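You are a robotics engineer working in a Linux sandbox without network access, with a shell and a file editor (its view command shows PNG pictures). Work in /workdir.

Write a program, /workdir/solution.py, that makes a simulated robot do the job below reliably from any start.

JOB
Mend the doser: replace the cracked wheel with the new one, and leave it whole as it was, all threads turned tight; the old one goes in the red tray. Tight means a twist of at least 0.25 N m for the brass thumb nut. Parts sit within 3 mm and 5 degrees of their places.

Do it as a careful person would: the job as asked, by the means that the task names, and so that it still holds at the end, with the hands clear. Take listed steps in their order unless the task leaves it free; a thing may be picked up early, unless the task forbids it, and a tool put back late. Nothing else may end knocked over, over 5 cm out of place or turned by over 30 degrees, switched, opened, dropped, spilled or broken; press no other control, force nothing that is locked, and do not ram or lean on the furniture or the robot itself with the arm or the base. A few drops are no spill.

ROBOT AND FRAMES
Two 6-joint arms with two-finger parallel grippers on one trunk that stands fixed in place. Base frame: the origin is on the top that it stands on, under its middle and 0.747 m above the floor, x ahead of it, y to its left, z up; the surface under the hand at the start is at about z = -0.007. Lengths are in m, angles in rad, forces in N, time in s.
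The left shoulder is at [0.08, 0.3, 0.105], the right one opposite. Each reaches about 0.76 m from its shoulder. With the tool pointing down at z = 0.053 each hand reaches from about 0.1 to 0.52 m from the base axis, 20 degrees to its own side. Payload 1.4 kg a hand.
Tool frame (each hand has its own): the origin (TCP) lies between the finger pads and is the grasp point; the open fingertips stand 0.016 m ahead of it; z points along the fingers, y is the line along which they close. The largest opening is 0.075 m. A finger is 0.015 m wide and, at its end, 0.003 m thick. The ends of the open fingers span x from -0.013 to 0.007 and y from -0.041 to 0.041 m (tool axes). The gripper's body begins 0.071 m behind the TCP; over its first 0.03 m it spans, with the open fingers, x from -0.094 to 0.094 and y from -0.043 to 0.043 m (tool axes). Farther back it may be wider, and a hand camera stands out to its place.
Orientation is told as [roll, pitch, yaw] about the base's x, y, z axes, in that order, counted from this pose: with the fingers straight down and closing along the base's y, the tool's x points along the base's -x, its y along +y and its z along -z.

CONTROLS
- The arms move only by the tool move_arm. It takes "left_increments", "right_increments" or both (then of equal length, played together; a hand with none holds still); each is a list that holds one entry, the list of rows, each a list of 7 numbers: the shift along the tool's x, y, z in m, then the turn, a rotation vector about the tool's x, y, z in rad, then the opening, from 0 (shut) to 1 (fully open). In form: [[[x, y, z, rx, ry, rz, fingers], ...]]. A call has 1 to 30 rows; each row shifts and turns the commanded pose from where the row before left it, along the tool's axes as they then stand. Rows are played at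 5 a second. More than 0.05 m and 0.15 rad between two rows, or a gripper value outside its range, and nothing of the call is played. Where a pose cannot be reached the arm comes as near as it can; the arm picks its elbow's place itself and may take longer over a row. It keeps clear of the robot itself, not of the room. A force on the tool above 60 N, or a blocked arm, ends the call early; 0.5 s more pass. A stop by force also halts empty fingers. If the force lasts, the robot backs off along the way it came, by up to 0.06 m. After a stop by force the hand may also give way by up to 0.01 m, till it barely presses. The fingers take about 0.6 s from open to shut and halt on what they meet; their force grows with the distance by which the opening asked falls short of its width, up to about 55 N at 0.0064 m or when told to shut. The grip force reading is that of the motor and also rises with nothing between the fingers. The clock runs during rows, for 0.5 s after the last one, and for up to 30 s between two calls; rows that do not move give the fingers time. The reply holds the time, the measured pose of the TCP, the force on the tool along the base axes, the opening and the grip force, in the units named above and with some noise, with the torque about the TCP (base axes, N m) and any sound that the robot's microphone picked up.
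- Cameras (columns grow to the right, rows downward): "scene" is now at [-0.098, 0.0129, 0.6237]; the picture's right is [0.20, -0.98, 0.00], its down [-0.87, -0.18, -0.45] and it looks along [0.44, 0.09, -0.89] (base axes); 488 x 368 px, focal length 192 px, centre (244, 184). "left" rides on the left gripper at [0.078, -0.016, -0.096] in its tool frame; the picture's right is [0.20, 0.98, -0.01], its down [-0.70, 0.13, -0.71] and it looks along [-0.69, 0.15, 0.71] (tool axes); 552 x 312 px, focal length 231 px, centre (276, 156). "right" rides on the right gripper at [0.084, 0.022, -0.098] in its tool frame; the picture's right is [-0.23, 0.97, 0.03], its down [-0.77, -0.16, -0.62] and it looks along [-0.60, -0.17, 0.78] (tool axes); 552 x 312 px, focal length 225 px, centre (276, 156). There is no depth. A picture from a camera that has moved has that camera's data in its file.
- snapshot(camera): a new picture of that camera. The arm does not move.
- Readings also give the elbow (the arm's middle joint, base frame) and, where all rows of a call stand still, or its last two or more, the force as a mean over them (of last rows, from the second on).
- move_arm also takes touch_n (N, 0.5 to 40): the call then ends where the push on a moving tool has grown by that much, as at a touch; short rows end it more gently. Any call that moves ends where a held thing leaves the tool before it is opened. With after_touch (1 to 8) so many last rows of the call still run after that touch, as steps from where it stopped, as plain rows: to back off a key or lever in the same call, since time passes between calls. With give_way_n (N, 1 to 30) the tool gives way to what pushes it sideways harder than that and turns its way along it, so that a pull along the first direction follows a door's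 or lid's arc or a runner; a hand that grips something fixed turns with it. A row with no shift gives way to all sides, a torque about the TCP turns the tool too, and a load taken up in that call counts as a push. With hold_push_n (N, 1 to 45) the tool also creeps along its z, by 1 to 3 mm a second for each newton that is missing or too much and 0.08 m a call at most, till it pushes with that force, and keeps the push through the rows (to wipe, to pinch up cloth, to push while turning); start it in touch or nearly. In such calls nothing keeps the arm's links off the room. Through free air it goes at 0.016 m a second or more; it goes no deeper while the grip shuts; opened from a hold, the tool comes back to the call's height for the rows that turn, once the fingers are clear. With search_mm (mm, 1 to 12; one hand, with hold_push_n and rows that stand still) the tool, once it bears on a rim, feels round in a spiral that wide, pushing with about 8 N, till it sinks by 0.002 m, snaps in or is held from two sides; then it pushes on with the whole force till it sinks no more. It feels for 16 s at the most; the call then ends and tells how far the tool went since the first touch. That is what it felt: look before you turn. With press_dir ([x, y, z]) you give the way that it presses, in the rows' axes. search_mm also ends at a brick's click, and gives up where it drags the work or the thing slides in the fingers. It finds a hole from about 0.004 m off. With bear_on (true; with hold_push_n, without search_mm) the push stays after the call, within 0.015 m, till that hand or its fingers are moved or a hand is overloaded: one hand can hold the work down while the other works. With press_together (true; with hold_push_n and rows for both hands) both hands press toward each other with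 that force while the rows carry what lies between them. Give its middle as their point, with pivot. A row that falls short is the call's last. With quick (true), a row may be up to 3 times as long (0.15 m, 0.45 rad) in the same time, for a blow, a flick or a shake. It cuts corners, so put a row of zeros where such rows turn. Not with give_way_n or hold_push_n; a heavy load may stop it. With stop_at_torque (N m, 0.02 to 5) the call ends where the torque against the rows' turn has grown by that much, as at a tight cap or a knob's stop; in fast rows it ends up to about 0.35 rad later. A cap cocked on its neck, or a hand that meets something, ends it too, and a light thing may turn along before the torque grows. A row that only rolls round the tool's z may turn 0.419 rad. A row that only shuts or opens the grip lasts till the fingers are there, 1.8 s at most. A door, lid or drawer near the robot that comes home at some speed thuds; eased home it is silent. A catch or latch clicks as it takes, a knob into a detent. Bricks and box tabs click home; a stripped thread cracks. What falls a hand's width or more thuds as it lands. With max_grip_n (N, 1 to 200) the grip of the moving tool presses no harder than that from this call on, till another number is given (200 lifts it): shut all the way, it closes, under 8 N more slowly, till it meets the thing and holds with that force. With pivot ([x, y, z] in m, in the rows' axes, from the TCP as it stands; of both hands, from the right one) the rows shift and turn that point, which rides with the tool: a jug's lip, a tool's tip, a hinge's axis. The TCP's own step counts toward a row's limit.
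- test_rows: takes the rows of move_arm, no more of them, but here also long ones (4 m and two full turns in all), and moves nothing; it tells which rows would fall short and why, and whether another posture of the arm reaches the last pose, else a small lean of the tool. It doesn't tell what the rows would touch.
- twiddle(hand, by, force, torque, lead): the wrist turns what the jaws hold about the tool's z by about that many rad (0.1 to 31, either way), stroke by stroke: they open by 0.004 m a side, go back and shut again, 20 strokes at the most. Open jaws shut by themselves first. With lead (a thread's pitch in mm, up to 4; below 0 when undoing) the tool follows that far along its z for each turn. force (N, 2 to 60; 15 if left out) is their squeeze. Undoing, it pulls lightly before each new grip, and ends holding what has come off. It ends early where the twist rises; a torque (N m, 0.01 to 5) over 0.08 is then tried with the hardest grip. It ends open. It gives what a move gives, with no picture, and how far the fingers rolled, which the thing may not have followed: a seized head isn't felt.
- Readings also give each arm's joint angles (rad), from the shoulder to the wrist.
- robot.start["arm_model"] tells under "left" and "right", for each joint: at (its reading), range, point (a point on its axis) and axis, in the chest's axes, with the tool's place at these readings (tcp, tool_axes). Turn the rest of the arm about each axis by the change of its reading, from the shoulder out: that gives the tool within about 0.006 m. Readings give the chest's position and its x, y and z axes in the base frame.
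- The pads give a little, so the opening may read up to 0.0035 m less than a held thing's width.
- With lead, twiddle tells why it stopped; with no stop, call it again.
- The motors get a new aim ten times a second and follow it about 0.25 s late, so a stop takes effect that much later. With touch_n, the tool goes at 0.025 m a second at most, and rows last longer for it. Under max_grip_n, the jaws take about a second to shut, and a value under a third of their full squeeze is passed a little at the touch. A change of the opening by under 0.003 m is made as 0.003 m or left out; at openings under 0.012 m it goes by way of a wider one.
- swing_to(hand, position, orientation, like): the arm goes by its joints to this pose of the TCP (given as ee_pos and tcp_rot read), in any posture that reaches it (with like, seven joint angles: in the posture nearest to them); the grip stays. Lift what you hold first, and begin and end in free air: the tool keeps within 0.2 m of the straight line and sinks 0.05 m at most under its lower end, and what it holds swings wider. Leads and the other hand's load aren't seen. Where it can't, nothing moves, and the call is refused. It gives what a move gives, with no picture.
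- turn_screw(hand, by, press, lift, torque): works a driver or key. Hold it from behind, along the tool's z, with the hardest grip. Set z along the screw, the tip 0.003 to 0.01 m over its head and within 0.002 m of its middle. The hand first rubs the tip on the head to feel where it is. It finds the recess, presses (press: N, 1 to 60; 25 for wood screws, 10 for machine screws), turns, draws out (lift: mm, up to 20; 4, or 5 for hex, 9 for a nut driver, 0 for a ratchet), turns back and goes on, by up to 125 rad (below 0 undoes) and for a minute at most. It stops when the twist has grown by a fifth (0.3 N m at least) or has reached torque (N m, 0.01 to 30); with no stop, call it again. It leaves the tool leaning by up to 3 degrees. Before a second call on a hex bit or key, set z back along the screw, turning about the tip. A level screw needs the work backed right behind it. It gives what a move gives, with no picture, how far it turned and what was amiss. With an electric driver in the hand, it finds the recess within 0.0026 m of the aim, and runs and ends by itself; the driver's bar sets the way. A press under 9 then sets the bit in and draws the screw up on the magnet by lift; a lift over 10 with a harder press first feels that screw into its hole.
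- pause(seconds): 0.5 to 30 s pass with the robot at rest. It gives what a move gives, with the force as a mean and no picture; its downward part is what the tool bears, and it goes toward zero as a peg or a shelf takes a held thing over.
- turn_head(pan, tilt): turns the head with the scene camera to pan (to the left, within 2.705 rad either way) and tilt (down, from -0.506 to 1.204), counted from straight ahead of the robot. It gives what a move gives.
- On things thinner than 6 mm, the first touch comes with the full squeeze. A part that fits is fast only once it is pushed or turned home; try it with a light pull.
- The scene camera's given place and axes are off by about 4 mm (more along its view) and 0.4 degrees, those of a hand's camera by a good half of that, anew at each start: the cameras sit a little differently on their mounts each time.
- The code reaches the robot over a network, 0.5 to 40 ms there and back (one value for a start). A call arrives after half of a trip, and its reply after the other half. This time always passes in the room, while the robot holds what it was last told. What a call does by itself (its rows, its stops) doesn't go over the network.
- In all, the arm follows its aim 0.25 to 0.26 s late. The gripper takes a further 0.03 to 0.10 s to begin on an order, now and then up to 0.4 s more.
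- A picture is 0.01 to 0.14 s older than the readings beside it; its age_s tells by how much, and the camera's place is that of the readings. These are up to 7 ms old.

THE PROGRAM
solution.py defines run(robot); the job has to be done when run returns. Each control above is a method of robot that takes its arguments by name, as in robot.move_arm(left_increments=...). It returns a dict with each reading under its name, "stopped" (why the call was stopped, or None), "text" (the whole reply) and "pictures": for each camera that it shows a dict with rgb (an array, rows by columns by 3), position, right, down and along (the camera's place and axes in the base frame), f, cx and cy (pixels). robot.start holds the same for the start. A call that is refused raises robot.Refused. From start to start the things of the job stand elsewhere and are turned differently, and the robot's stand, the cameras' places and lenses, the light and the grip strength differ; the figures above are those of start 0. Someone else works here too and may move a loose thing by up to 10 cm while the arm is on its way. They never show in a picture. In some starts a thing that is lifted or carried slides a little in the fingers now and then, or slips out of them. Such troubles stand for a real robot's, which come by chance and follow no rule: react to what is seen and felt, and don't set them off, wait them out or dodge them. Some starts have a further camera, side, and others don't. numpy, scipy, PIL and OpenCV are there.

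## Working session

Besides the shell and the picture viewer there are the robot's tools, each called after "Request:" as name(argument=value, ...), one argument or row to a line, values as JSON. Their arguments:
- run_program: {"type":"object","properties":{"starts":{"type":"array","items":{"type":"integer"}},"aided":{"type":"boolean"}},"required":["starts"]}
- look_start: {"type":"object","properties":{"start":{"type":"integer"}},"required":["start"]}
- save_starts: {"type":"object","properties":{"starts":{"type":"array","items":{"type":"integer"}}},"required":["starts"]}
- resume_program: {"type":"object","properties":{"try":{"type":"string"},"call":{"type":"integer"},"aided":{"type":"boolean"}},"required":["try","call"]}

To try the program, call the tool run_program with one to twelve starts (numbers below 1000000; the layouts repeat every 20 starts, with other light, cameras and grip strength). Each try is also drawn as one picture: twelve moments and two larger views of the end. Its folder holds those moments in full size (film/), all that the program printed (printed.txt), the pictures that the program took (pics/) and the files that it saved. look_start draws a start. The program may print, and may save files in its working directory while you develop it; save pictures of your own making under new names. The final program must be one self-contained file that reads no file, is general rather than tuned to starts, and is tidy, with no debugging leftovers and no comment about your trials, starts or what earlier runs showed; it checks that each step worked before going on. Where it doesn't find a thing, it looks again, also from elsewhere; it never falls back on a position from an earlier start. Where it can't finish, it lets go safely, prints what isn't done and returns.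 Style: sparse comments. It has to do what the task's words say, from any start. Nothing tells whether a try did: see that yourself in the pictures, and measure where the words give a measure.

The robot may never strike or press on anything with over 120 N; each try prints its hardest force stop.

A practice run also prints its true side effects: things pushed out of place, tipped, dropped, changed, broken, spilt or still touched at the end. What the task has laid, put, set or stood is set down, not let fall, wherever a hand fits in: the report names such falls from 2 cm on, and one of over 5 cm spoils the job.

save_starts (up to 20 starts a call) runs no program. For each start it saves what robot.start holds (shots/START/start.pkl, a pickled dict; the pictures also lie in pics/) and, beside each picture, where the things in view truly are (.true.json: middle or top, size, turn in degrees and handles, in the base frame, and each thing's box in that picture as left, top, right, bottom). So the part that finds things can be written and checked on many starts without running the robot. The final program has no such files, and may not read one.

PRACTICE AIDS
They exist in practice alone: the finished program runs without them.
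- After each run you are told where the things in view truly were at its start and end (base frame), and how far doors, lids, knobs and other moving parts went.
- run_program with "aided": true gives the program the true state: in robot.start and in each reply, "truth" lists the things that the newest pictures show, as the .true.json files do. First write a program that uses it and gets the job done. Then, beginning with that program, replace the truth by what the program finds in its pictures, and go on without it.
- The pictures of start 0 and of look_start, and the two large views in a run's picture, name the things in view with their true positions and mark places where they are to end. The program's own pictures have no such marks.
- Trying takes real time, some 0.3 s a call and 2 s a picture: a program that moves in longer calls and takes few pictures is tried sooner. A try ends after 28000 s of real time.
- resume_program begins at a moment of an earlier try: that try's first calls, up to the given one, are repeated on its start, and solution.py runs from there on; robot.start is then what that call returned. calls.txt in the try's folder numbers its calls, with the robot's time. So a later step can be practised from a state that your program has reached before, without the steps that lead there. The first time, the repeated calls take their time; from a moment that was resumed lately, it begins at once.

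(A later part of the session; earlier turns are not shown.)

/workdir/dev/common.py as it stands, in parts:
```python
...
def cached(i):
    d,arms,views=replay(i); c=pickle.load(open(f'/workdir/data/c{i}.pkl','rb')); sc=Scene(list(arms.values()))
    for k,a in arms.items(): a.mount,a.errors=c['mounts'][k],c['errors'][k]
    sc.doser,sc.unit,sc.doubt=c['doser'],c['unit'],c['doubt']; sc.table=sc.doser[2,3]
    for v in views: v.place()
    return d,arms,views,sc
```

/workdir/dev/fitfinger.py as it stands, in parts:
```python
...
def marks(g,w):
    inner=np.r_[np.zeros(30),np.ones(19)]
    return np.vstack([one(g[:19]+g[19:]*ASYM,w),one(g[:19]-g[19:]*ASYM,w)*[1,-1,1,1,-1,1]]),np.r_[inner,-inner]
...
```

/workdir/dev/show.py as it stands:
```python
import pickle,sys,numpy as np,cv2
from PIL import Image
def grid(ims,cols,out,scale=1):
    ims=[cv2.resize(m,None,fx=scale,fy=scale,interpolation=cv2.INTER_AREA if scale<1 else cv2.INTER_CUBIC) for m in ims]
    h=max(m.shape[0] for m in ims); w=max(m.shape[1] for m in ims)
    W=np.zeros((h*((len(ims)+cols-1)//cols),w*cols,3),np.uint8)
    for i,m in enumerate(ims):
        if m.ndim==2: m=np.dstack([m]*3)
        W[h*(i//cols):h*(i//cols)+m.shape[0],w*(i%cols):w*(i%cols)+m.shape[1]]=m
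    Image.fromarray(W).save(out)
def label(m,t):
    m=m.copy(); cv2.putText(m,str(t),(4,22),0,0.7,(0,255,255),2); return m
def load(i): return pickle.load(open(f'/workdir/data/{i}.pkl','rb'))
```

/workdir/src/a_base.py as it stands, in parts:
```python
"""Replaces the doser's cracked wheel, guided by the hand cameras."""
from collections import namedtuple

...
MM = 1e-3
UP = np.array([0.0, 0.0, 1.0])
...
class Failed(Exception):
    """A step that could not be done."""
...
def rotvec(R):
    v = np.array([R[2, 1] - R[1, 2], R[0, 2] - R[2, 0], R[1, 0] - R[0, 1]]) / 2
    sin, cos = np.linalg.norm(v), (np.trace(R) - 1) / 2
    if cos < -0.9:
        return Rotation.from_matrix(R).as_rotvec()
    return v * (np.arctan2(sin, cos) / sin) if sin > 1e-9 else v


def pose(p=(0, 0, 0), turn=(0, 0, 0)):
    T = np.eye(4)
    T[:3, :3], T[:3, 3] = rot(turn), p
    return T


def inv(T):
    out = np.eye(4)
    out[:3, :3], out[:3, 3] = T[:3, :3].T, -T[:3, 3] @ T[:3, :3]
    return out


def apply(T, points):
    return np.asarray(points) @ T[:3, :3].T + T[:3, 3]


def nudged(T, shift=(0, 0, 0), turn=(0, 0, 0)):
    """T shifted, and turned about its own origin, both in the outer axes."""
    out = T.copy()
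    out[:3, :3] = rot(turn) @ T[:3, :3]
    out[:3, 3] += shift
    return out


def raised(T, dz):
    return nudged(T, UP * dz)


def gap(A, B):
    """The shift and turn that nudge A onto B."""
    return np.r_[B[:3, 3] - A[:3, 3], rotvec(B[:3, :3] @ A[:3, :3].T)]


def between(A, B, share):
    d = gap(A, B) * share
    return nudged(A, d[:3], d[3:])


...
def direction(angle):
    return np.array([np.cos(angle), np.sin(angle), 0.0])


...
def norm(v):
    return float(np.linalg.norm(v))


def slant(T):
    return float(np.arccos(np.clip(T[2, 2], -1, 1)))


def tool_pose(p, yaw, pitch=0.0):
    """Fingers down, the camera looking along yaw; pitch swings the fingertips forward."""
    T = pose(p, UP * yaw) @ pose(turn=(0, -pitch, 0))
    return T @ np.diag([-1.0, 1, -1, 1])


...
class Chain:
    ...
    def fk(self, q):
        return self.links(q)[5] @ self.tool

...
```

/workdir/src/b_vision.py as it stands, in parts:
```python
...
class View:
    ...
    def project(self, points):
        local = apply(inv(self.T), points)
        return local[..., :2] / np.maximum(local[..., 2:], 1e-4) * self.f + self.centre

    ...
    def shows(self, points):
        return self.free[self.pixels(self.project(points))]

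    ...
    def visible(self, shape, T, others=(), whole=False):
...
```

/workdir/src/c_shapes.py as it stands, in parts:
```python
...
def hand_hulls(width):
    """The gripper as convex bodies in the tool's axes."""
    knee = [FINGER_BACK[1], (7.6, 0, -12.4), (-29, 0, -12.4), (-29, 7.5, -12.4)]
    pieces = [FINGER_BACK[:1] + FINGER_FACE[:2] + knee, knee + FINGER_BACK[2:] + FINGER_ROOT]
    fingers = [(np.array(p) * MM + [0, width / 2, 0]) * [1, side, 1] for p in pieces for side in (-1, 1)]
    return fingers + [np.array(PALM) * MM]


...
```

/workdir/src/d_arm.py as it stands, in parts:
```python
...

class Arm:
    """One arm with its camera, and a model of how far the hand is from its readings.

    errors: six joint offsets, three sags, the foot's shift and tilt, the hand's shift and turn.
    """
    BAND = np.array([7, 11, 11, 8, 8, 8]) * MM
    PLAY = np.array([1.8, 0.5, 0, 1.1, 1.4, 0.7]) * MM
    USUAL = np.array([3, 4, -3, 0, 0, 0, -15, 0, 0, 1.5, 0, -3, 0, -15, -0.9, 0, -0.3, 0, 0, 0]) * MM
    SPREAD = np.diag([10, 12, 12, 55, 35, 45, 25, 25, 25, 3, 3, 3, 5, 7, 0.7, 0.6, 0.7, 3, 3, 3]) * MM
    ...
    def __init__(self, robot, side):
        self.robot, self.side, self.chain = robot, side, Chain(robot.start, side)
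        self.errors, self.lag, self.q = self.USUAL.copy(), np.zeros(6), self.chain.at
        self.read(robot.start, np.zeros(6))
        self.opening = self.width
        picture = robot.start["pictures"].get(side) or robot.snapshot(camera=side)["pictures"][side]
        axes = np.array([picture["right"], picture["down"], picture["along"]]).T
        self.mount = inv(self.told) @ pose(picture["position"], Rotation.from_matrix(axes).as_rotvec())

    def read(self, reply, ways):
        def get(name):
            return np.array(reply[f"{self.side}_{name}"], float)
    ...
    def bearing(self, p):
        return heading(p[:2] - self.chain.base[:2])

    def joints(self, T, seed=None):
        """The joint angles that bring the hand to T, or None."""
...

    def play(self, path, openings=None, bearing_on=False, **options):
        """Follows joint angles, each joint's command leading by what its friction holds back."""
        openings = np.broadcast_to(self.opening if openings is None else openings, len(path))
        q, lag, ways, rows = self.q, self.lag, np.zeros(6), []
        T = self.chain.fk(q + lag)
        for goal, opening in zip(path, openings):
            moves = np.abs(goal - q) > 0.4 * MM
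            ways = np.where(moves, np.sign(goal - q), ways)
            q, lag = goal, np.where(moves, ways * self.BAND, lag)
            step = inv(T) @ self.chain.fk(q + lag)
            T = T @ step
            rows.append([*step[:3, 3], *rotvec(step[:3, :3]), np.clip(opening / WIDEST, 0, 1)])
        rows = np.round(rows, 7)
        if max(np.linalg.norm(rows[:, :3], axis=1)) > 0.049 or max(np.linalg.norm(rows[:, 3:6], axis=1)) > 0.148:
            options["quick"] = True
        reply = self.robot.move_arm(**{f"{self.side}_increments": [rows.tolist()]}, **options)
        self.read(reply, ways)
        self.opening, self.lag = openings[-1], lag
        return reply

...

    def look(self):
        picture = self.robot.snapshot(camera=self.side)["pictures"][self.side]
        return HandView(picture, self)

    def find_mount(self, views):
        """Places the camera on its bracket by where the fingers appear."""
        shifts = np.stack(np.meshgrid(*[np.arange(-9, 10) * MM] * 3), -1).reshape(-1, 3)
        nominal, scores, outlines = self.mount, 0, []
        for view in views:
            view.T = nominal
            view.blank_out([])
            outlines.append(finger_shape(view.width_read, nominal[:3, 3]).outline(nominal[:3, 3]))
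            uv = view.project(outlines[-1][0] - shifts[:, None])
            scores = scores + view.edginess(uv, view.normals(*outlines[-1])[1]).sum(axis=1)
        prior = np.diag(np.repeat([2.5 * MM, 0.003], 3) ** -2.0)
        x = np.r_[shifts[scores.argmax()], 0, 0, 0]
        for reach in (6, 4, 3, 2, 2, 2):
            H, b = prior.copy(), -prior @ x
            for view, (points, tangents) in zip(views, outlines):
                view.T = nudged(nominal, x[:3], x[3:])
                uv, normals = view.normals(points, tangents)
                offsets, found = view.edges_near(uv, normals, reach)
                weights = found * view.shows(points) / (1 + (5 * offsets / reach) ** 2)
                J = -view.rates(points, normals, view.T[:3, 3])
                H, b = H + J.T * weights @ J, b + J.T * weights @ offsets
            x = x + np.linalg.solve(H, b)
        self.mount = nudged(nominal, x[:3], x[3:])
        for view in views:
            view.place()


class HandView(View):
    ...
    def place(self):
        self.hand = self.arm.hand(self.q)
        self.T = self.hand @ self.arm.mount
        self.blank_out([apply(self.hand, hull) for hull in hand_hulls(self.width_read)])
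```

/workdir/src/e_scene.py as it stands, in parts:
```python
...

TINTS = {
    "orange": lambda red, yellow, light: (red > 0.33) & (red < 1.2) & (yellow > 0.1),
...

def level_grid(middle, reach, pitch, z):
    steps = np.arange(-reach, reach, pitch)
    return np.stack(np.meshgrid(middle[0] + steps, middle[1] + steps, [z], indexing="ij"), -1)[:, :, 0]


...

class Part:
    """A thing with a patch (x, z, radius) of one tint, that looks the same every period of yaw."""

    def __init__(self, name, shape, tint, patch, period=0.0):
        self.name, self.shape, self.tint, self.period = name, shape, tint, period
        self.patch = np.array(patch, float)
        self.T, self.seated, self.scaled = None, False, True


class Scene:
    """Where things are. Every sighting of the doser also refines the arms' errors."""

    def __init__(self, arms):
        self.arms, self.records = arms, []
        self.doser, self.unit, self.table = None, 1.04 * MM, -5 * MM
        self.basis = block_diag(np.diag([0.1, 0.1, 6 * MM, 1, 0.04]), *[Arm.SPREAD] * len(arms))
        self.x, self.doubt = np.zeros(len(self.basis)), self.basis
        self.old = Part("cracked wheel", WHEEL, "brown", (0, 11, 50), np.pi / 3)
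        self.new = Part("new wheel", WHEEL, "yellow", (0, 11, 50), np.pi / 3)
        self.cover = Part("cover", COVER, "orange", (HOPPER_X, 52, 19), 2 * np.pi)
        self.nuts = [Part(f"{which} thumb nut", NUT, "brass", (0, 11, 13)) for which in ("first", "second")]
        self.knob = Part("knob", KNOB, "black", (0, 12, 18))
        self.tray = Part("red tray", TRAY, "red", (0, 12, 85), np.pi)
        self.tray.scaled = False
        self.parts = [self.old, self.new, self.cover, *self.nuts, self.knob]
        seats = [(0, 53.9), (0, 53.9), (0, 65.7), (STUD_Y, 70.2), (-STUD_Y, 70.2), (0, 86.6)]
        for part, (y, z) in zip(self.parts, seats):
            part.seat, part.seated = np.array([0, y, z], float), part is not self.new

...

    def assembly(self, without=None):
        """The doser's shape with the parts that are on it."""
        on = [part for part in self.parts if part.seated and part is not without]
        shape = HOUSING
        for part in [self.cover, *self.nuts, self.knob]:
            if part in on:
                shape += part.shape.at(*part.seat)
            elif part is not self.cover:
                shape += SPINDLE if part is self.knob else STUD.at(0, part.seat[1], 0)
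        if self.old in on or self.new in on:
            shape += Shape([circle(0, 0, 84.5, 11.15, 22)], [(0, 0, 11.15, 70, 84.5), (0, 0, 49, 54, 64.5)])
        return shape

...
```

View /workdir/pics/a.png

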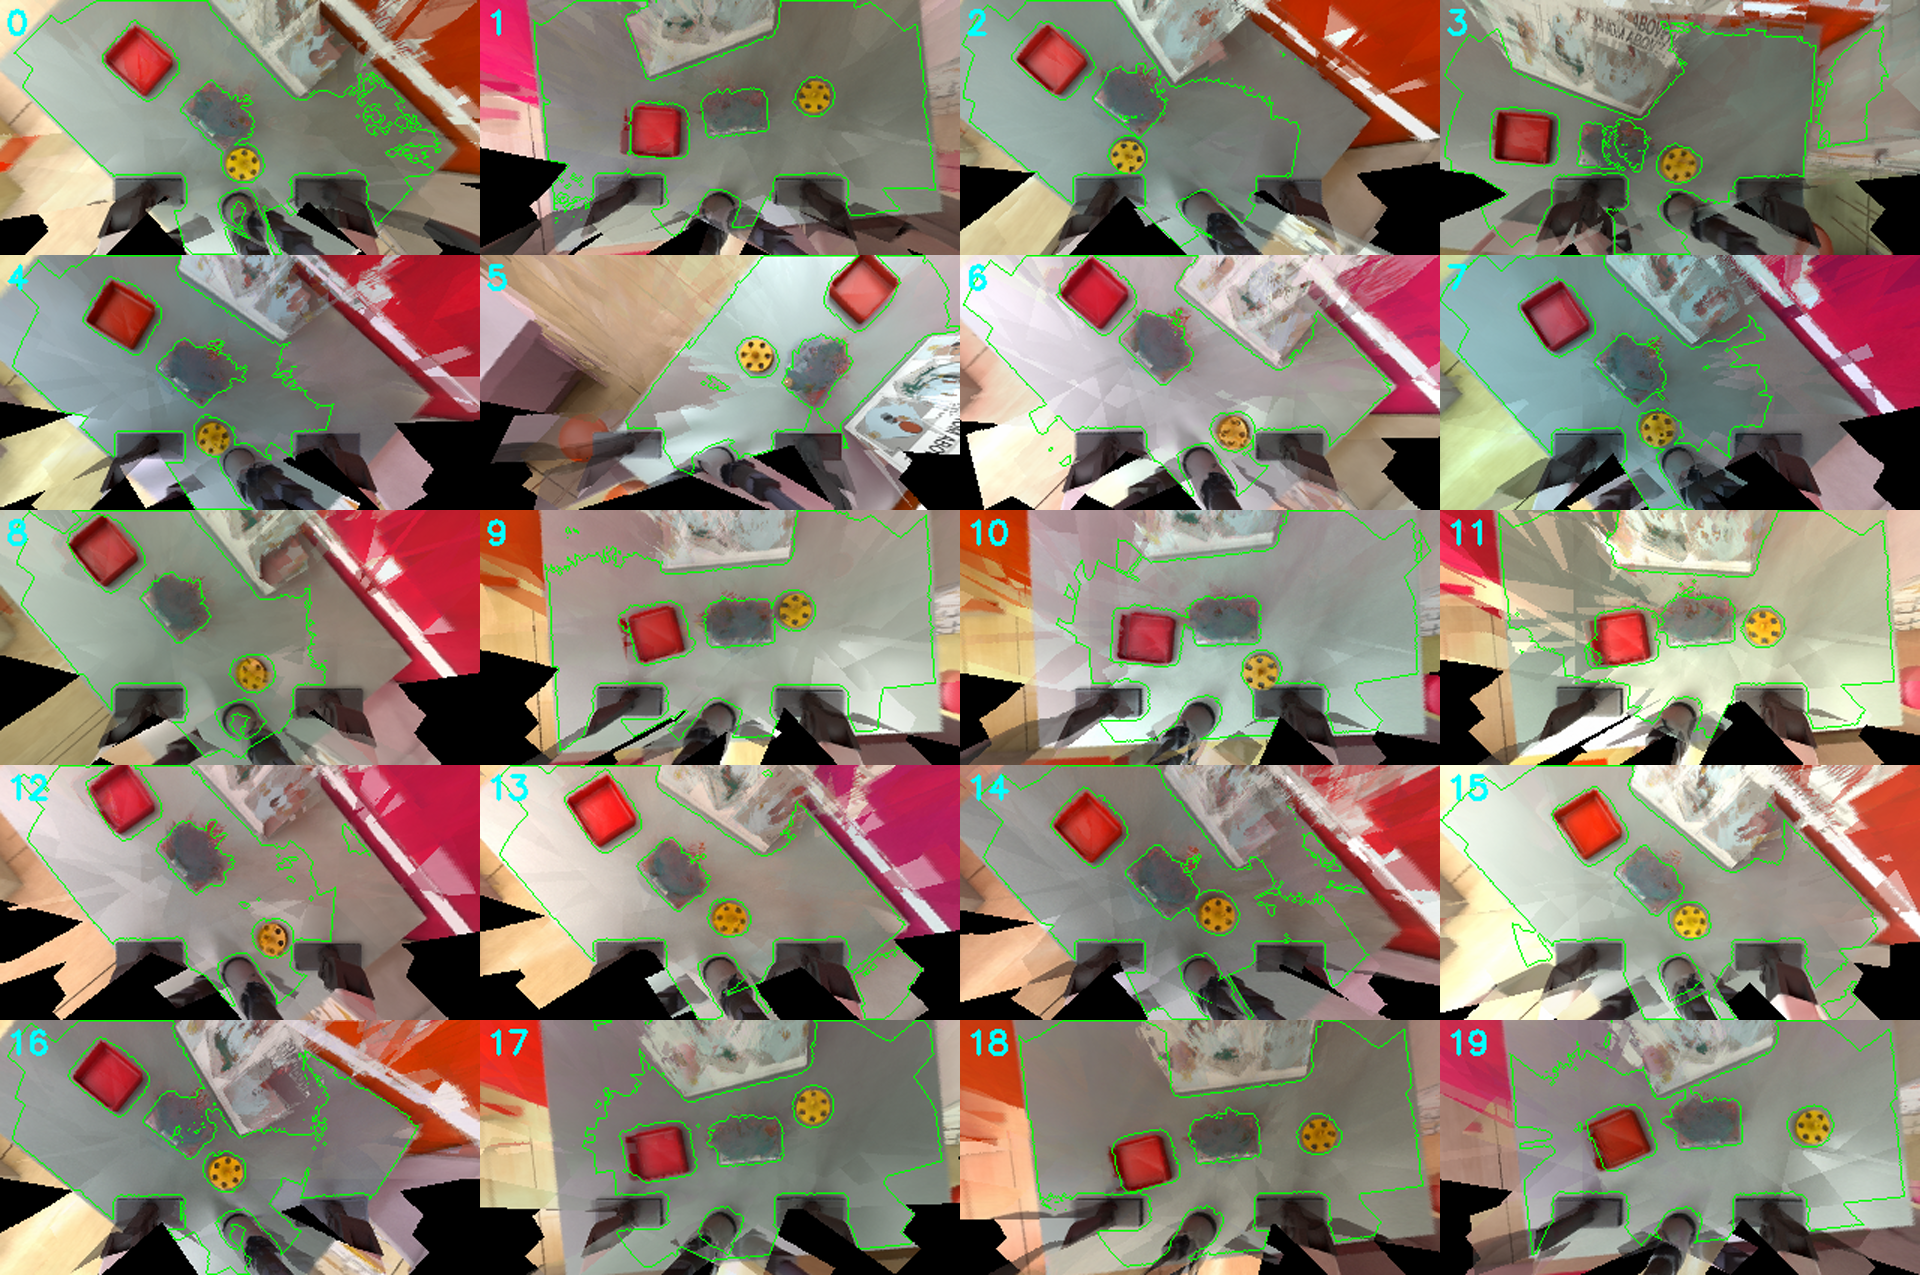

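```bash
cd /workdir && python - <<'EOF'
import re
s=open('src/d_arm.py').read()
a=s.index('    def play(self'); b=s.index('    def look(self):')
s=s[:a]+'''    def reach(self, T, seed=None):
        """Joint angles for T, with the hand leaning outward as far as it has to."""
        axis = np.cross(direction(self.bearing(T[:3, 3])), UP)
        for lean in np.arange(0, 1.1, 0.04):
            q = self.joints(nudged(T, turn=axis * lean), seed)
            if self.chain.margin(q) > 0.04:
                return q
        raise Failed(f"the {self.side} arm cannot reach {T[:3, 3].round(2)}")

    def play(self, path, openings=None, free=True, **options):
        """Follows joint angles, each joint's command leading by what its friction holds back."""
        openings = np.broadcast_to(self.opening if openings is None else openings, len(path))
        q, ways, rows, T = self.q, np.zeros(6), [], self.chain.fk(self.command)
        for goal, opening in zip(path, openings):
            moves = (np.abs(goal - q) > 0.9 * MM) | (ways * (goal - q) > 0)
            ways, q = np.where(moves, np.sign(goal - q), ways), np.where(moves, goal, q)
            command = q + ways * self.band + self.trim
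            step = inv(T) @ self.chain.fk(command)
            T = T @ step
            rows.append([*step[:3, 3], *rotvec(step[:3, :3]), np.clip(opening / WIDEST, 0, 1)])
        for batch in np.array_split(np.round(rows, 7), 1 + (len(rows) - 1) // 30):
            if (np.linalg.norm(batch[:, :6].reshape(-1, 2, 3), axis=2) > [0.049, 0.148]).any():
                options["quick"] = True
            reply = self.robot.move_arm(**{f"{self.side}_increments": [batch.tolist()]}, **options)
            self.stopped = reply["stopped"] or ("out of reach" if "out of reach" in reply["text"] else None)
            if self.stopped:
                break
        self.read(reply, ways)
        self.opening, self.command = openings[-1], self.q if self.stopped else command
        if free and self.stopped:
            raise Failed(f"the {self.side} arm was stopped: {self.stopped}")
        if free:
            miss = np.clip(q - self.q, -0.012, 0.012) * np.abs(ways)
            self.trim += 0.4 * miss
            self.band = np.clip(self.band + 0.25 * miss * ways, 0.3 * self.BAND, 2 * self.BAND)
        return reply

    def swing(self, *goals, opening=None):
        """Moves through joint angles, easing in and out."""
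        knots = np.array([self.q, *goals])
        steps = [max(norm(gap(self.hand(a), self.hand(b))[:3]) / 0.035, np.abs(a - b)[[0, 4, 5]].sum() / 0.24,
                     np.abs(a - b).max() / 0.2, 1e-3) for a, b in zip(knots, knots[1:])]
        ends = np.cumsum([0, *steps])
        times = eased(int(ends[-1]) + 2) * ends[-1]
        self.play(np.array([np.interp(times, ends, angles) for angles in knots.T]).T, opening)

    def follow(self, poses, openings=None, **options):
        path = [self.q]
        for T in poses:
            q = self.joints(T, path[-1])
            path.append(self.reach(T, path[-1]) if q is None else q)
        return self.play(path[1:], openings, **options)

    def line(self, goal, pace=10 * MM, opening=None, **options):
        start = self.hand()
        d = gap(start, goal)
        count = int(max(norm(d[:3]) / pace, norm(d[3:]) / 0.09)) + 1
        return self.follow([between(start, goal, share) for share in eased(count)], opening, **options)

    def grip(self, opening, **options):
        return self.play([self.q, self.q], [self.opening, opening], free=False, **options)

    def body(self, width):
        """Points all over the hand and its camera, in the tool's axes."""
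        camera = apply(self.mount, [(x, y, z) for x in (-0.026, 0.026) for y in (-0.026, 0.026) for z in (-0.034, 0.004)])
        shares = np.linspace(0, 1, 7)[:, None, None, None]
        points = np.vstack([(hull * shares + hull[:, None] * (1 - shares)).reshape(-1, 3)
                            for hull in hand_hulls(width) + [camera]])
        cells = points // np.where(points[:, 2:] > -0.02, 4 * MM, 12 * MM)
        return points[np.unique(np.c_[cells, points[:, 2] > -0.02], axis=0, return_index=True)[1]]

'''+s[b:]
s=s.replace('''        self.errors, self.lag, self.q = self.USUAL.copy(), np.zeros(6), self.chain.at
        self.read(robot.start, np.zeros(6))
        self.opening = self.width
''','''        self.errors, self.band, self.trim, self.q = self.USUAL, self.BAND, np.zeros(6), self.chain.at
        self.read(robot.start, np.zeros(6))
        self.opening, self.command, self.stopped = self.width, self.q, None
''')
s=s.replace('''Rotation.from_matrix(axes).as_rotvec())

''','''Rotation.from_matrix(axes).as_rotvec())
        self.first_view = HandView(picture, self)

''',1)
s=s.replace('''class Arm:''','''def eased(count):
    t = np.arange(1, count + 1) / count
    return t * t * (3 - 2 * t)


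class Arm:''')
s=s.replace('''    def find_mount(self''','''    def preview(self, width):
        """A view for trying out what the camera would see with this opening."""
        view = copy.copy(self.first_view)
        view.width_read = width
        view.place()
        return view

    def find_mount(self''')
open('src/d_arm.py','w').write(s)
s=open('src/a_base.py').read()
s=s.replace('from collections','import copy\nfrom collections')
open('src/a_base.py','w').write(s)

s=open('src/e_scene.py').read()
a=s.index('class Part:'); b=s.index('class Scene:')
s=s[:a]+'''class Thing:
    """Has a patch (x, z, radius) of one tint, and looks the same every period of yaw (0: any yaw)."""

    def __init__(self, name, shape, tint, patch, period):
        self.name, self.shape, self.tint, self.period = name, shape, tint, period
        self.patch = np.array(patch, float)
        self.radius = np.hypot(*shape.marks[:, :2].T).max()
        self.T, self.seated = None, False


class Part(Thing):
    """A part of the doser, gripped at handle (x, z, width), that goes over a pin (y, top) down to z."""

    def __init__(self, name, shape, tint, patch, period, handle, pin, z):
        super().__init__(name, shape, tint, patch, period)
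        self.handle, self.width = np.array([handle[0], 0, handle[1]]), handle[2]
        self.seat, self.depth, self.seated = np.array([0, pin[0], z]), pin[1] - z, True


'''+s[b:]
a=s.index('        self.old = Part('); b=s.index('    def assembly(')
s=s[:a]+'''        self.old, self.new = [
            Part(name, WHEEL, tint, (0, 11, 50), np.pi / 3, (0, 29.5, 22.3), (0, SPINDLE_TOP), 53.9)
            for name, tint in (("cracked wheel", "brown"), ("new wheel", "yellow"))]
        self.cover = Part("cover", COVER, "orange", (HOPPER_X, 52, 19), 2 * np.pi, (HOPPER_X, 38, 37.6),
                          (0, SPINDLE_TOP), 65.7)
        self.nuts = [Part(f"{which} thumb nut", NUT, "brass", (0, 11, 13), 0, (0, 18, 23.7), (y, STUD_TOP), 70.2)
                     for which, y in (("left", STUD_Y), ("right", -STUD_Y))]
        self.knob = Part("knob", KNOB, "black", (0, 12, 18), 0, (0, 18.5, 30), (0, SPINDLE_TOP), 86.6)
        self.tray = Thing("red tray", TRAY, "red", (0, 12, 85), np.pi)
        self.parts, self.new.seated = [self.old, self.new, self.cover, *self.nuts, self.knob], False
        self.ground = self.room = None

    def size(self, thing):
        return MM if thing is self.tray else self.unit

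    def seat(self, part, doser=None):
        return (self.doser if doser is None else doser) @ pose(part.seat * self.unit)

    def standing(self, without=None):
        """The shapes and poses of the doser and of the things on the table."""
        things = [t for t in [*self.parts, self.tray] if t is not without and t.T is not None and not t.seated]
        return [(self.assembly(without) * self.unit, self.doser)] + [(t.shape * self.size(t), t.T) for t in things]

    def posts(self, arm, without=None):
        """All that this arm has to keep clear of, as upright cylinders (x, y, top, radius)."""
        posts = [(0, 0, self.table, 2.0), (0, 0, 0.04, 0.065), (-0.01, 0, 0.7, 0.05)]
        for other in self.arms:
            x, y = other.chain.base[:2]
            posts += [(x, y, 0.35, 0.065)] + [(x, y + dy, 0.025, 0.05) for dy in (-0.08, -0.04, 0.04, 0.08)]
            if other is not arm:
                posts += [(*(other.hand()[:2, 3] * k + [x, y] * np.full(2, 1 - k)), 0.6, 0.11) for k in (0.6, 1)]
        for shape, T in self.standing(without):
            if T is self.tray.T:
                posts += [(*p, 6 * MM) for p in apply(T, shape.marks[shape.marks[:, 2] > 0.01, :3])]
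            else:
                posts += list(np.c_[apply(T, shape.solids[:, [0, 1, 4]]), shape.solids[:, 2]])
        return np.array(posts)

    def map_table(self, views):
        """Finds how far each point of the table is from anything that is not bare table."""
        self.ground = level_grid((0.25, 0), 0.8, CELL, self.table)
        x, y, _ = np.moveaxis(apply(inv(self.doser), self.ground) / self.unit, -1, 0)
        off_plate = np.maximum(abs(x - 5) - 60, abs(y) - 92)
        ring, regions = (off_plate > 8) & (off_plate < 35), [smooth_regions(view, self.ground) for view in views]
        tone = np.median(np.vstack([colours[ring & (labels > 0)] for labels, colours in regions]), axis=0)
        votes = 0
        for view, (labels, colours) in zip(views, regions):
            near = view.shows(self.ground) & (np.linalg.norm(self.ground - view.T[:3, 3], axis=-1) < 0.6)
            alike = near & (np.ptp(colours - tone, axis=-1) < 0.12) & (abs((colours - tone).mean(axis=-1)) < 0.5)
            sizes, agreeing = [np.bincount(labels[cells], minlength=labels.max() + 1) for cells in (near, alike)]
            table = (agreeing > 0.6 * sizes) & (sizes > 600)
            votes = votes + (table[labels] & (labels > 0) & alike) - 0.24 * near
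        labels = ndimage.label(ndimage.binary_opening((votes > 0) & (off_plate > 0), iterations=2))[0]
        bare = np.isin(labels, labels[ring & (labels > 0)])
        for thing in (self.new, self.tray):
            bare |= np.linalg.norm(self.ground - thing.T[:3, 3], axis=-1) < thing.radius * self.size(thing) + 0.015
        self.room = ndimage.distance_transform_edt(bare) * CELL

'''+s[b:]
s=s.replace('''def level_grid(''','''def smooth_regions(view, points):
    """For each point, the number of the picture's edgeless region that it lies in (or 0), and its colour."""
    image = np.log(cv2.GaussianBlur(view.image, (0, 0), 1.3) + 25)
    slope = np.sqrt(sum((d ** 2).sum(axis=2) for d in np.gradient(image, axis=(0, 1))))
    smooth = (slope < 0.012 + 1.5 * np.median(slope[view.free])) & view.free
    pixels = view.pixels(view.project(points))
    return ndimage.label(ndimage.binary_erosion(smooth, np.ones((3, 3))))[0][pixels], image[pixels]


def clearance(points, posts):
    beside = np.hypot(points[:, :1] - posts[:, 0], points[:, 1:2] - posts[:, 1]) - posts[:, 3]
    return float(np.maximum(beside, points[:, 2:] - posts[:, 2]).min())


def level_grid(''')
s=s.replace('''TINTS = {''','''CELL = 5 * MM
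TINTS = {''')
open('src/e_scene.py','w').write(s)
EOF
cat > src/f_plan.py <<'EOF'


# ---------------------------------------------------------------- planning

ROOMY = 15 * MM


def turned(T, period):
    """T and the poses that do as well for a thing that repeats every period."""
    return [T @ pose(turn=UP * yaw) for yaw in np.arange(0, 2 * np.pi - 0.01, period or np.pi / 9)]


class Planner:
    """Chooses how one arm holds one part, and where it lays it aside."""

    def __init__(self, scene, arm, part):
        self.scene, self.arm, self.part = scene, arm, part
        self.opening = part.width * scene.unit + 12 * MM
        self.body, self.posts = arm.body(self.opening), scene.posts(arm, part)
        self.view, self.doser = arm.preview(part.width * scene.unit), scene.assembly(part) * scene.unit

    def cost(self, T, grip, seated):
        """How awkward it is to bring the part straight down to T, or up from it."""
        arm, hand = self.arm, T @ grip
        lift = self.part.depth * self.scene.unit + 6 * MM if seated else 35 * MM
        low = arm.joints(hand)
        high = None if low is None else arm.joints(raised(hand, lift), low)
        if high is None:
            return np.inf
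        room = clearance(apply(raised(hand, 10 * MM), self.body), self.posts)
        if room < 2 * MM:
            return np.inf
        margin = min(arm.chain.margin(low), arm.chain.margin(high))
        cost = 0.15 * abs(low[5]) + 2 * max(0, 1 - room / 0.01) + max(0, 1 - margin / 0.15)
        cost += max(0, 1 - clearance(apply(hand, self.body[self.body[:, 2] < -0.05]), self.posts) / 0.03)
        if seated:
            self.view.T = raised(hand, lift) @ arm.mount
            held = [(self.part.shape * self.scene.unit, raised(T, lift))]
            cost += 150 / (len(self.view.visible(self.doser, self.scene.doser, held)[0]) + 1)
        return cost

    def best_of(self, goals, grip, seated):
        costs = [self.cost(T, grip, seated) for T in goals]
        return min(costs), goals[int(np.argmin(costs))]

    def grip(self, T, goals=(), to_seat=False):
        """The cost and the hand's pose on the part at T, from where it can be brought to one of the goals."""
        best = np.inf, None
        for pitch in (0, 0.15, -0.15, 0.3, -0.3, 0.45, 0.6, 0.75):
            leaning = abs(pitch) * (20 if self.part in self.scene.nuts else 2)
            if leaning > best[0]:
                break
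            grips = [tool_pose(self.part.handle * self.scene.unit, yaw, pitch) for yaw in np.arange(24) * np.pi / 12]
            costs = [leaning + self.cost(T, grip, self.part.seated) for grip in grips]
            for k in np.argsort(costs):
                if costs[k] < best[0]:
                    cost = costs[k] + (self.best_of(goals, grips[k], to_seat)[0] if goals else 0)
                    best = (cost, grips[k]) if cost < best[0] else best
        return best

    def spare_place(self, grip):
        """A pose on bare table, well apart from other things."""
        scene, radius = self.scene, self.part.radius * self.scene.unit

        def distance(p):
            return np.linalg.norm(scene.ground[..., :2] - p[:2], axis=-1)

        room = scene.room
        for thing in [*scene.parts, scene.tray]:
            if thing is not self.part and thing.T is not None:
                room = np.minimum(room, distance(thing.T[:3, 3]) - thing.radius * scene.size(thing))
        out, room = distance(self.arm.chain.base), room - radius
        worth = 25 * np.minimum(room, 0.06) - 100 * (out - 0.27) ** 2 - 2 * distance(scene.doser[:3, 3])
        worth[(room < 8 * MM) | (out > 0.55) | (scene.ground[..., 0] < 0.03)] = -np.inf
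        found = []
        while worth.max() > -np.inf and len(found) < 6:
            cell = np.unravel_index(worth.argmax(), worth.shape)
            cost, T = self.best_of(turned(pose(scene.ground[cell]), 0), grip, False)
            if cost < np.inf:
                found.append((cost - worth[cell], T))
            worth[distance(scene.ground[cell]) < 0.03] = -np.inf
        if not found:
            raise Failed(f"there is no room to lay the {self.part.name} aside")
        return min(found, key=lambda entry: entry[0])[1]


def route(arm, goal, body, posts):
    """Joint angles that lead up, across and down to goal, no higher than the body needs."""
    def column(q):
        T, rungs = arm.hand(q), [q]
        for lift in np.arange(0.012, 0.3 - T[2, 3], 0.012):
            try:
                rungs.append(arm.reach(raised(T, lift), rungs[-1]))
            except Failed:
                break
        return rungs

    def roomy(q):
        return clearance(apply(arm.hand(q), body), posts) >= need

    sides = column(arm.q), column(goal)
    need = min(ROOMY, *[max(clearance(apply(arm.hand(q), body), posts) for q in side) for side in sides])
    i, j = [next(k for k, q in enumerate(side) if roomy(q)) for side in sides]
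    while True:
        a, b = sides[0][i], sides[1][j]
        count = int(np.abs(a - b) @ [0.5, 0.3, 0.3, 0.2, 0.2, 0.15] / 0.012) + 2
        if all(roomy(q) for q in np.linspace(a, b, count)):
            return sides[0][1:i + 1] + sides[1][j::-1]
        can = i + 1 < len(sides[0]), j + 1 < len(sides[1])
        if not any(can):
            raise Failed("there is no clear way for the hand")
        if can[0] and (not can[1] or arm.hand(a)[2, 3] < arm.hand(b)[2, 3]):
            i += 1
        else:
            j += 1
EOF
cd dev && cat > t9.py <<'EOF'
from common import *
ims=[]
for i in map(int,sys.argv[2:]):
    d,arms,views,sc=cached(i); t0=time.time()
    for P in (sc.new,sc.tray):
        t=d['things'][P.name]; P.T=pose([*t['centre'][:2],sc.table],UP*np.radians(t['yaw']))
    sc.map_table([v for v in views if v.tag!='wheel'])
    for a in arms.values(): a.q=a.reach(tool_pose(a.chain.base*[1,1,0]+0.2*direction(0.9*np.sign(a.chain.base[1]))+UP*0.2,0.9*np.sign(a.chain.base[1]),0.3))
    main=min(arms.values(),key=lambda a:norm(a.chain.base-sc.doser[:3,3])); out=[]
    def desc(a,H):
        q=a.joints(H); return '%s r%.2f roll%.1f p%.2f'%(a.side[0],norm((H[:3,3]-a.chain.base)[:2]),q[5],np.pi-slant(H))
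    try:
        pl=Planner(sc,main,sc.cover); sc.cover.T=pl.spare_place(tool_pose(sc.cover.handle*sc.unit,0))
        for P in [sc.knob,*sc.nuts,sc.cover]:
            pl=Planner(sc,main,P); c,G=pl.grip(sc.seat(P)); T=pl.spare_place(G)
            main.q=main.joints(raised(sc.seat(P)@G,P.depth*sc.unit+0.006)); body=np.vstack([pl.body,apply(inv(G),P.shape.marks[:,:3]*sc.unit)])
            R=route(main,main.joints(raised(T@G,0.02)),body,pl.posts)
            out.append('%s %.1f %s>%s z%.2f'%(P.name[:5],c,desc(main,sc.seat(P)@G),desc(main,T@G)[2:-6],max(main.hand(q)[2,3] for q in R))); P.T=T; P.seated=False
        for P,src,goals,ts in ((sc.old,sc.seat(sc.old),turned(sc.tray.T,0),False),(sc.new,sc.new.T,turned(sc.seat(sc.new),np.pi/3),True)):
            for a in arms.values():
                keep={b:b.q for b in arms.values()}
                if a is not main: main.q=main.reach(tool_pose(main.chain.base*[1,1,0]+0.2*direction(0.9*np.sign(main.chain.base[1]))+UP*0.2,0.9*np.sign(main.chain.base[1]),0.3))
                pl=Planner(sc,a,P); c,G=pl.grip(src,goals,ts)
                if G is not None: out.append('%s %.1f %s>%s'%(P.name[:3],c,desc(a,src@G),desc(a,pl.best_of(goals,G,ts)[1]@G)[2:-6]))
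            P.seated=False
    except Failed as e: out.append('FAIL '+str(e))
    print(i,'%.0fs'%(time.time()-t0),' | '.join(out),flush=True)
    g=sc.ground[80:250]; col=np.array([np.where(v.shows(g)[...,None],v.image[v.pixels(v.project(g))],np.nan) for v in views]); m=np.ascontiguousarray(np.nan_to_num(np.nanmedian(col,0)).astype(np.uint8))
    for P,c in zip([sc.knob,*sc.nuts,sc.cover],[(0,0,0),(255,255,0),(255,160,0),(0,0,255)]):
        if P.T is not None:
            ij=((apply(P.T,P.shape.marks[:,:3]*sc.unit)-g[0,0])[:,:2]/CELL).round().astype(int); m[ij[:,0],ij[:,1]]=c
    ims.append(label(np.ascontiguousarray(m[::-1,::-1]),i))
grid(ims,4,sys.argv[1],1.3)
EOF
export OMP_NUM_THREADS=1 OPENBLAS_NUM_THREADS=1; python -W ignore t9.py ../pics/a.png 0 2 3 4 5 6 10 11 12 14 17 19
```

```text
0 6s knob 0.9 l r0.33 roll0.0 p0.00>r0.26 roll-0.1 z0.16 | left  0.5 l r0.34 roll-0.4 p0.00>r0.20 roll0.8 z0.12 | right 0.5 l r0.34 roll-0.0 p0.00>r0.20 roll0.4 z0.12 | cover 1.5 l r0.37 roll0.5 p0.15>r0.28 roll0.1 z0.16 | cra 1.5 l r0.33 roll-0.2 p0.00>r0.42 roll-0.1 | new 1.7 l r0.32 roll0.2 p0.00>r0.33 roll-0.5 | new 2.1 r r0.31 roll-0.2 p0.30>r0.45 roll0.7
2 4s knob 0.9 l r0.30 roll-0.4 p0.00>r0.26 roll-0.0 z0.16 | left  0.6 l r0.34 roll-0.8 p0.00>r0.27 roll0.1 z0.13 | right 0.5 l r0.27 roll-0.2 p0.00>r0.27 roll0.0 z0.14 | cover 1.1 l r0.33 roll1.6 p0.00>r0.27 roll-0.1 z0.16 | cra 1.5 l r0.30 roll-0.6 p0.00>r0.45 roll-1.1 | new 1.7 l r0.13 roll0.6 p0.00>r0.30 roll-0.9
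3 1s FAIL there is no clear way for the hand
4 5s knob 0.9 l r0.28 roll-0.2 p0.15>r0.33 roll0.1 z0.16 | left  0.6 l r0.30 roll-0.9 p0.00>r0.28 roll0.1 z0.12 | right 0.5 l r0.27 roll0.0 p0.00>r0.32 roll0.0 z0.15 | cover 1.1 l r0.31 roll1.7 p0.00>r0.22 roll0.2 z0.16 | cra 1.5 l r0.28 roll-0.4 p0.00>r0.43 roll-0.2 | new 1.5 l r0.21 roll0.3 p0.00>r0.28 roll-0.4 | new 4.0 r r0.39 roll-0.6 p0.75>r0.52 roll-1.1
5 3s knob 0.5 r r0.25 roll-0.7 p0.00>r0.26 roll-0.1 z0.16 | left  0.7 r r0.32 roll-0.8 p0.00>r0.34 roll-0.1 z0.12 | right 0.6 r r0.19 roll-0.9 p0.00>r0.34 roll-0.1 z0.12 | FAIL there is no clear way for the hand
6 6s knob 0.9 l r0.36 roll-0.4 p0.15>r0.27 roll-0.1 z0.16 | left  0.7 l r0.39 roll1.7 p0.00>r0.24 roll-0.2 z0.15 | right 0.5 l r0.34 roll-0.4 p0.00>r0.22 roll1.6 z0.12 | cover 1.6 l r0.40 roll0.7 p0.30>r0.28 roll0.1 z0.16 | cra 1.8 l r0.36 roll-0.4 p0.30>r0.49 roll0.1 | new 1.7 l r0.41 roll1.8 p0.15>r0.36 roll-0.9 | new 5.5 r r0.20 roll-1.8 p0.60>r0.55 roll-0.1
10 5s knob 0.7 r r0.33 roll0.6 p0.00>r0.26 roll-0.2 z0.16 | left  0.7 r r0.38 roll1.0 p0.00>r0.32 roll-0.2 z0.12 | right 0.5 r r0.29 roll0.1 p0.00>r0.27 roll-0.1 z0.13 | cover 1.2 r r0.37 roll0.0 p0.15>r0.31 roll-0.1 z0.16 | cra 2.6 l r0.47 roll0.6 p0.30>r0.25 roll-0.1 | cra 1.7 r r0.33 roll0.4 p0.30>r0.50 roll0.1 | new 5.1 l r0.52 roll0.7 p0.30>r0.47 roll0.8 | new 1.3 r r0.14 roll0.7 p0.00>r0.33 roll0.3
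11 6s knob 0.8 r r0.34 roll-1.8 p0.00>r0.27 roll-0.1 z0.17 | left  1.1 r r0.40 roll1.5 p0.00>r0.34 roll0.0 z0.13 | right 0.6 r r0.30 roll-0.1 p0.00>r0.20 roll-0.9 z0.13 | cover 1.6 r r0.38 roll-1.9 p0.15>r0.24 roll0.0 z0.16 | cra 2.2 l r0.45 roll0.3 p0.30>r0.24 roll0.4 | cra 2.4 r r0.34 roll0.4 p0.30>r0.52 roll-0.1 | new 4.0 l r0.63 roll0.4 p0.75>r0.45 roll0.8 | new 1.8 r r0.24 roll0.3 p0.15>r0.34 roll0.4
12 6s knob 1.0 l r0.35 roll-0.5 p0.15>r0.27 roll-0.1 z0.16 | left  0.9 l r0.39 roll-1.1 p0.00>r0.27 roll0.0 z0.15 | right 0.5 l r0.32 roll-0.0 p0.00>r0.21 roll1.1 z0.12 | cover 1.6 l r0.39 roll1.7 p0.15>r0.24 roll-0.0 z0.16 | cra 2.7 l r0.35 roll-0.5 p0.30>r0.51 roll0.1 | new 2.2 l r0.42 roll1.2 p0.15>r0.35 roll1.7 | new 5.3 r r0.20 roll-1.9 p0.60>r0.56 roll-0.2
14 6s knob 0.9 l r0.29 roll-0.2 p0.15>r0.25 roll-0.1 z0.17 | left  0.6 l r0.32 roll-0.6 p0.00>r0.24 roll0.1 z0.12 | right 0.5 l r0.29 roll0.0 p0.00>r0.29 roll0.1 z0.15 | cover 1.4 l r0.34 roll0.3 p0.15>r0.31 roll-0.0 z0.16 | cra 1.8 l r0.29 roll-0.5 p0.15>r0.41 roll0.0 | new 1.7 l r0.37 roll0.3 p0.00>r0.29 roll-0.4 | new 3.3 r r0.29 roll0.6 p0.30>r0.49 roll2.0
17 6s knob 0.8 r r0.30 roll-1.8 p0.00>r0.25 roll0.0 z0.16 | left  0.7 r r0.35 roll1.2 p0.00>r0.22 roll0.3 z0.15 | right 0.5 r r0.26 roll0.1 p0.00>r0.33 roll0.0 z0.13 | cover 1.3 r r0.34 roll-0.2 p0.15>r0.31 roll-0.1 z0.16 | cra 1.9 l r0.46 roll0.6 p0.30>r0.22 roll-0.7 | cra 2.7 r r0.30 roll-1.7 p0.30>r0.52 roll1.9 | new 1.6 r r0.34 roll0.3 p0.00>r0.30 roll0.3
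19 6s knob 0.9 r r0.34 roll0.5 p0.15>r0.27 roll0.0 z0.16 | left  0.7 r r0.39 roll1.1 p0.00>r0.26 roll-0.0 z0.15 | right 0.5 r r0.31 roll-0.0 p0.00>r0.27 roll-0.1 z0.12 | cover 1.2 r r0.38 roll-0.1 p0.15>r0.29 roll-0.2 z0.16 | cra 3.7 l r0.49 roll0.8 p0.45>r0.26 roll0.0 | cra 2.0 r r0.34 roll0.2 p0.45>r0.54 roll-0.1 | new 1.2 r r0.31 roll0.1 p0.15>r0.34 roll-0.0
```

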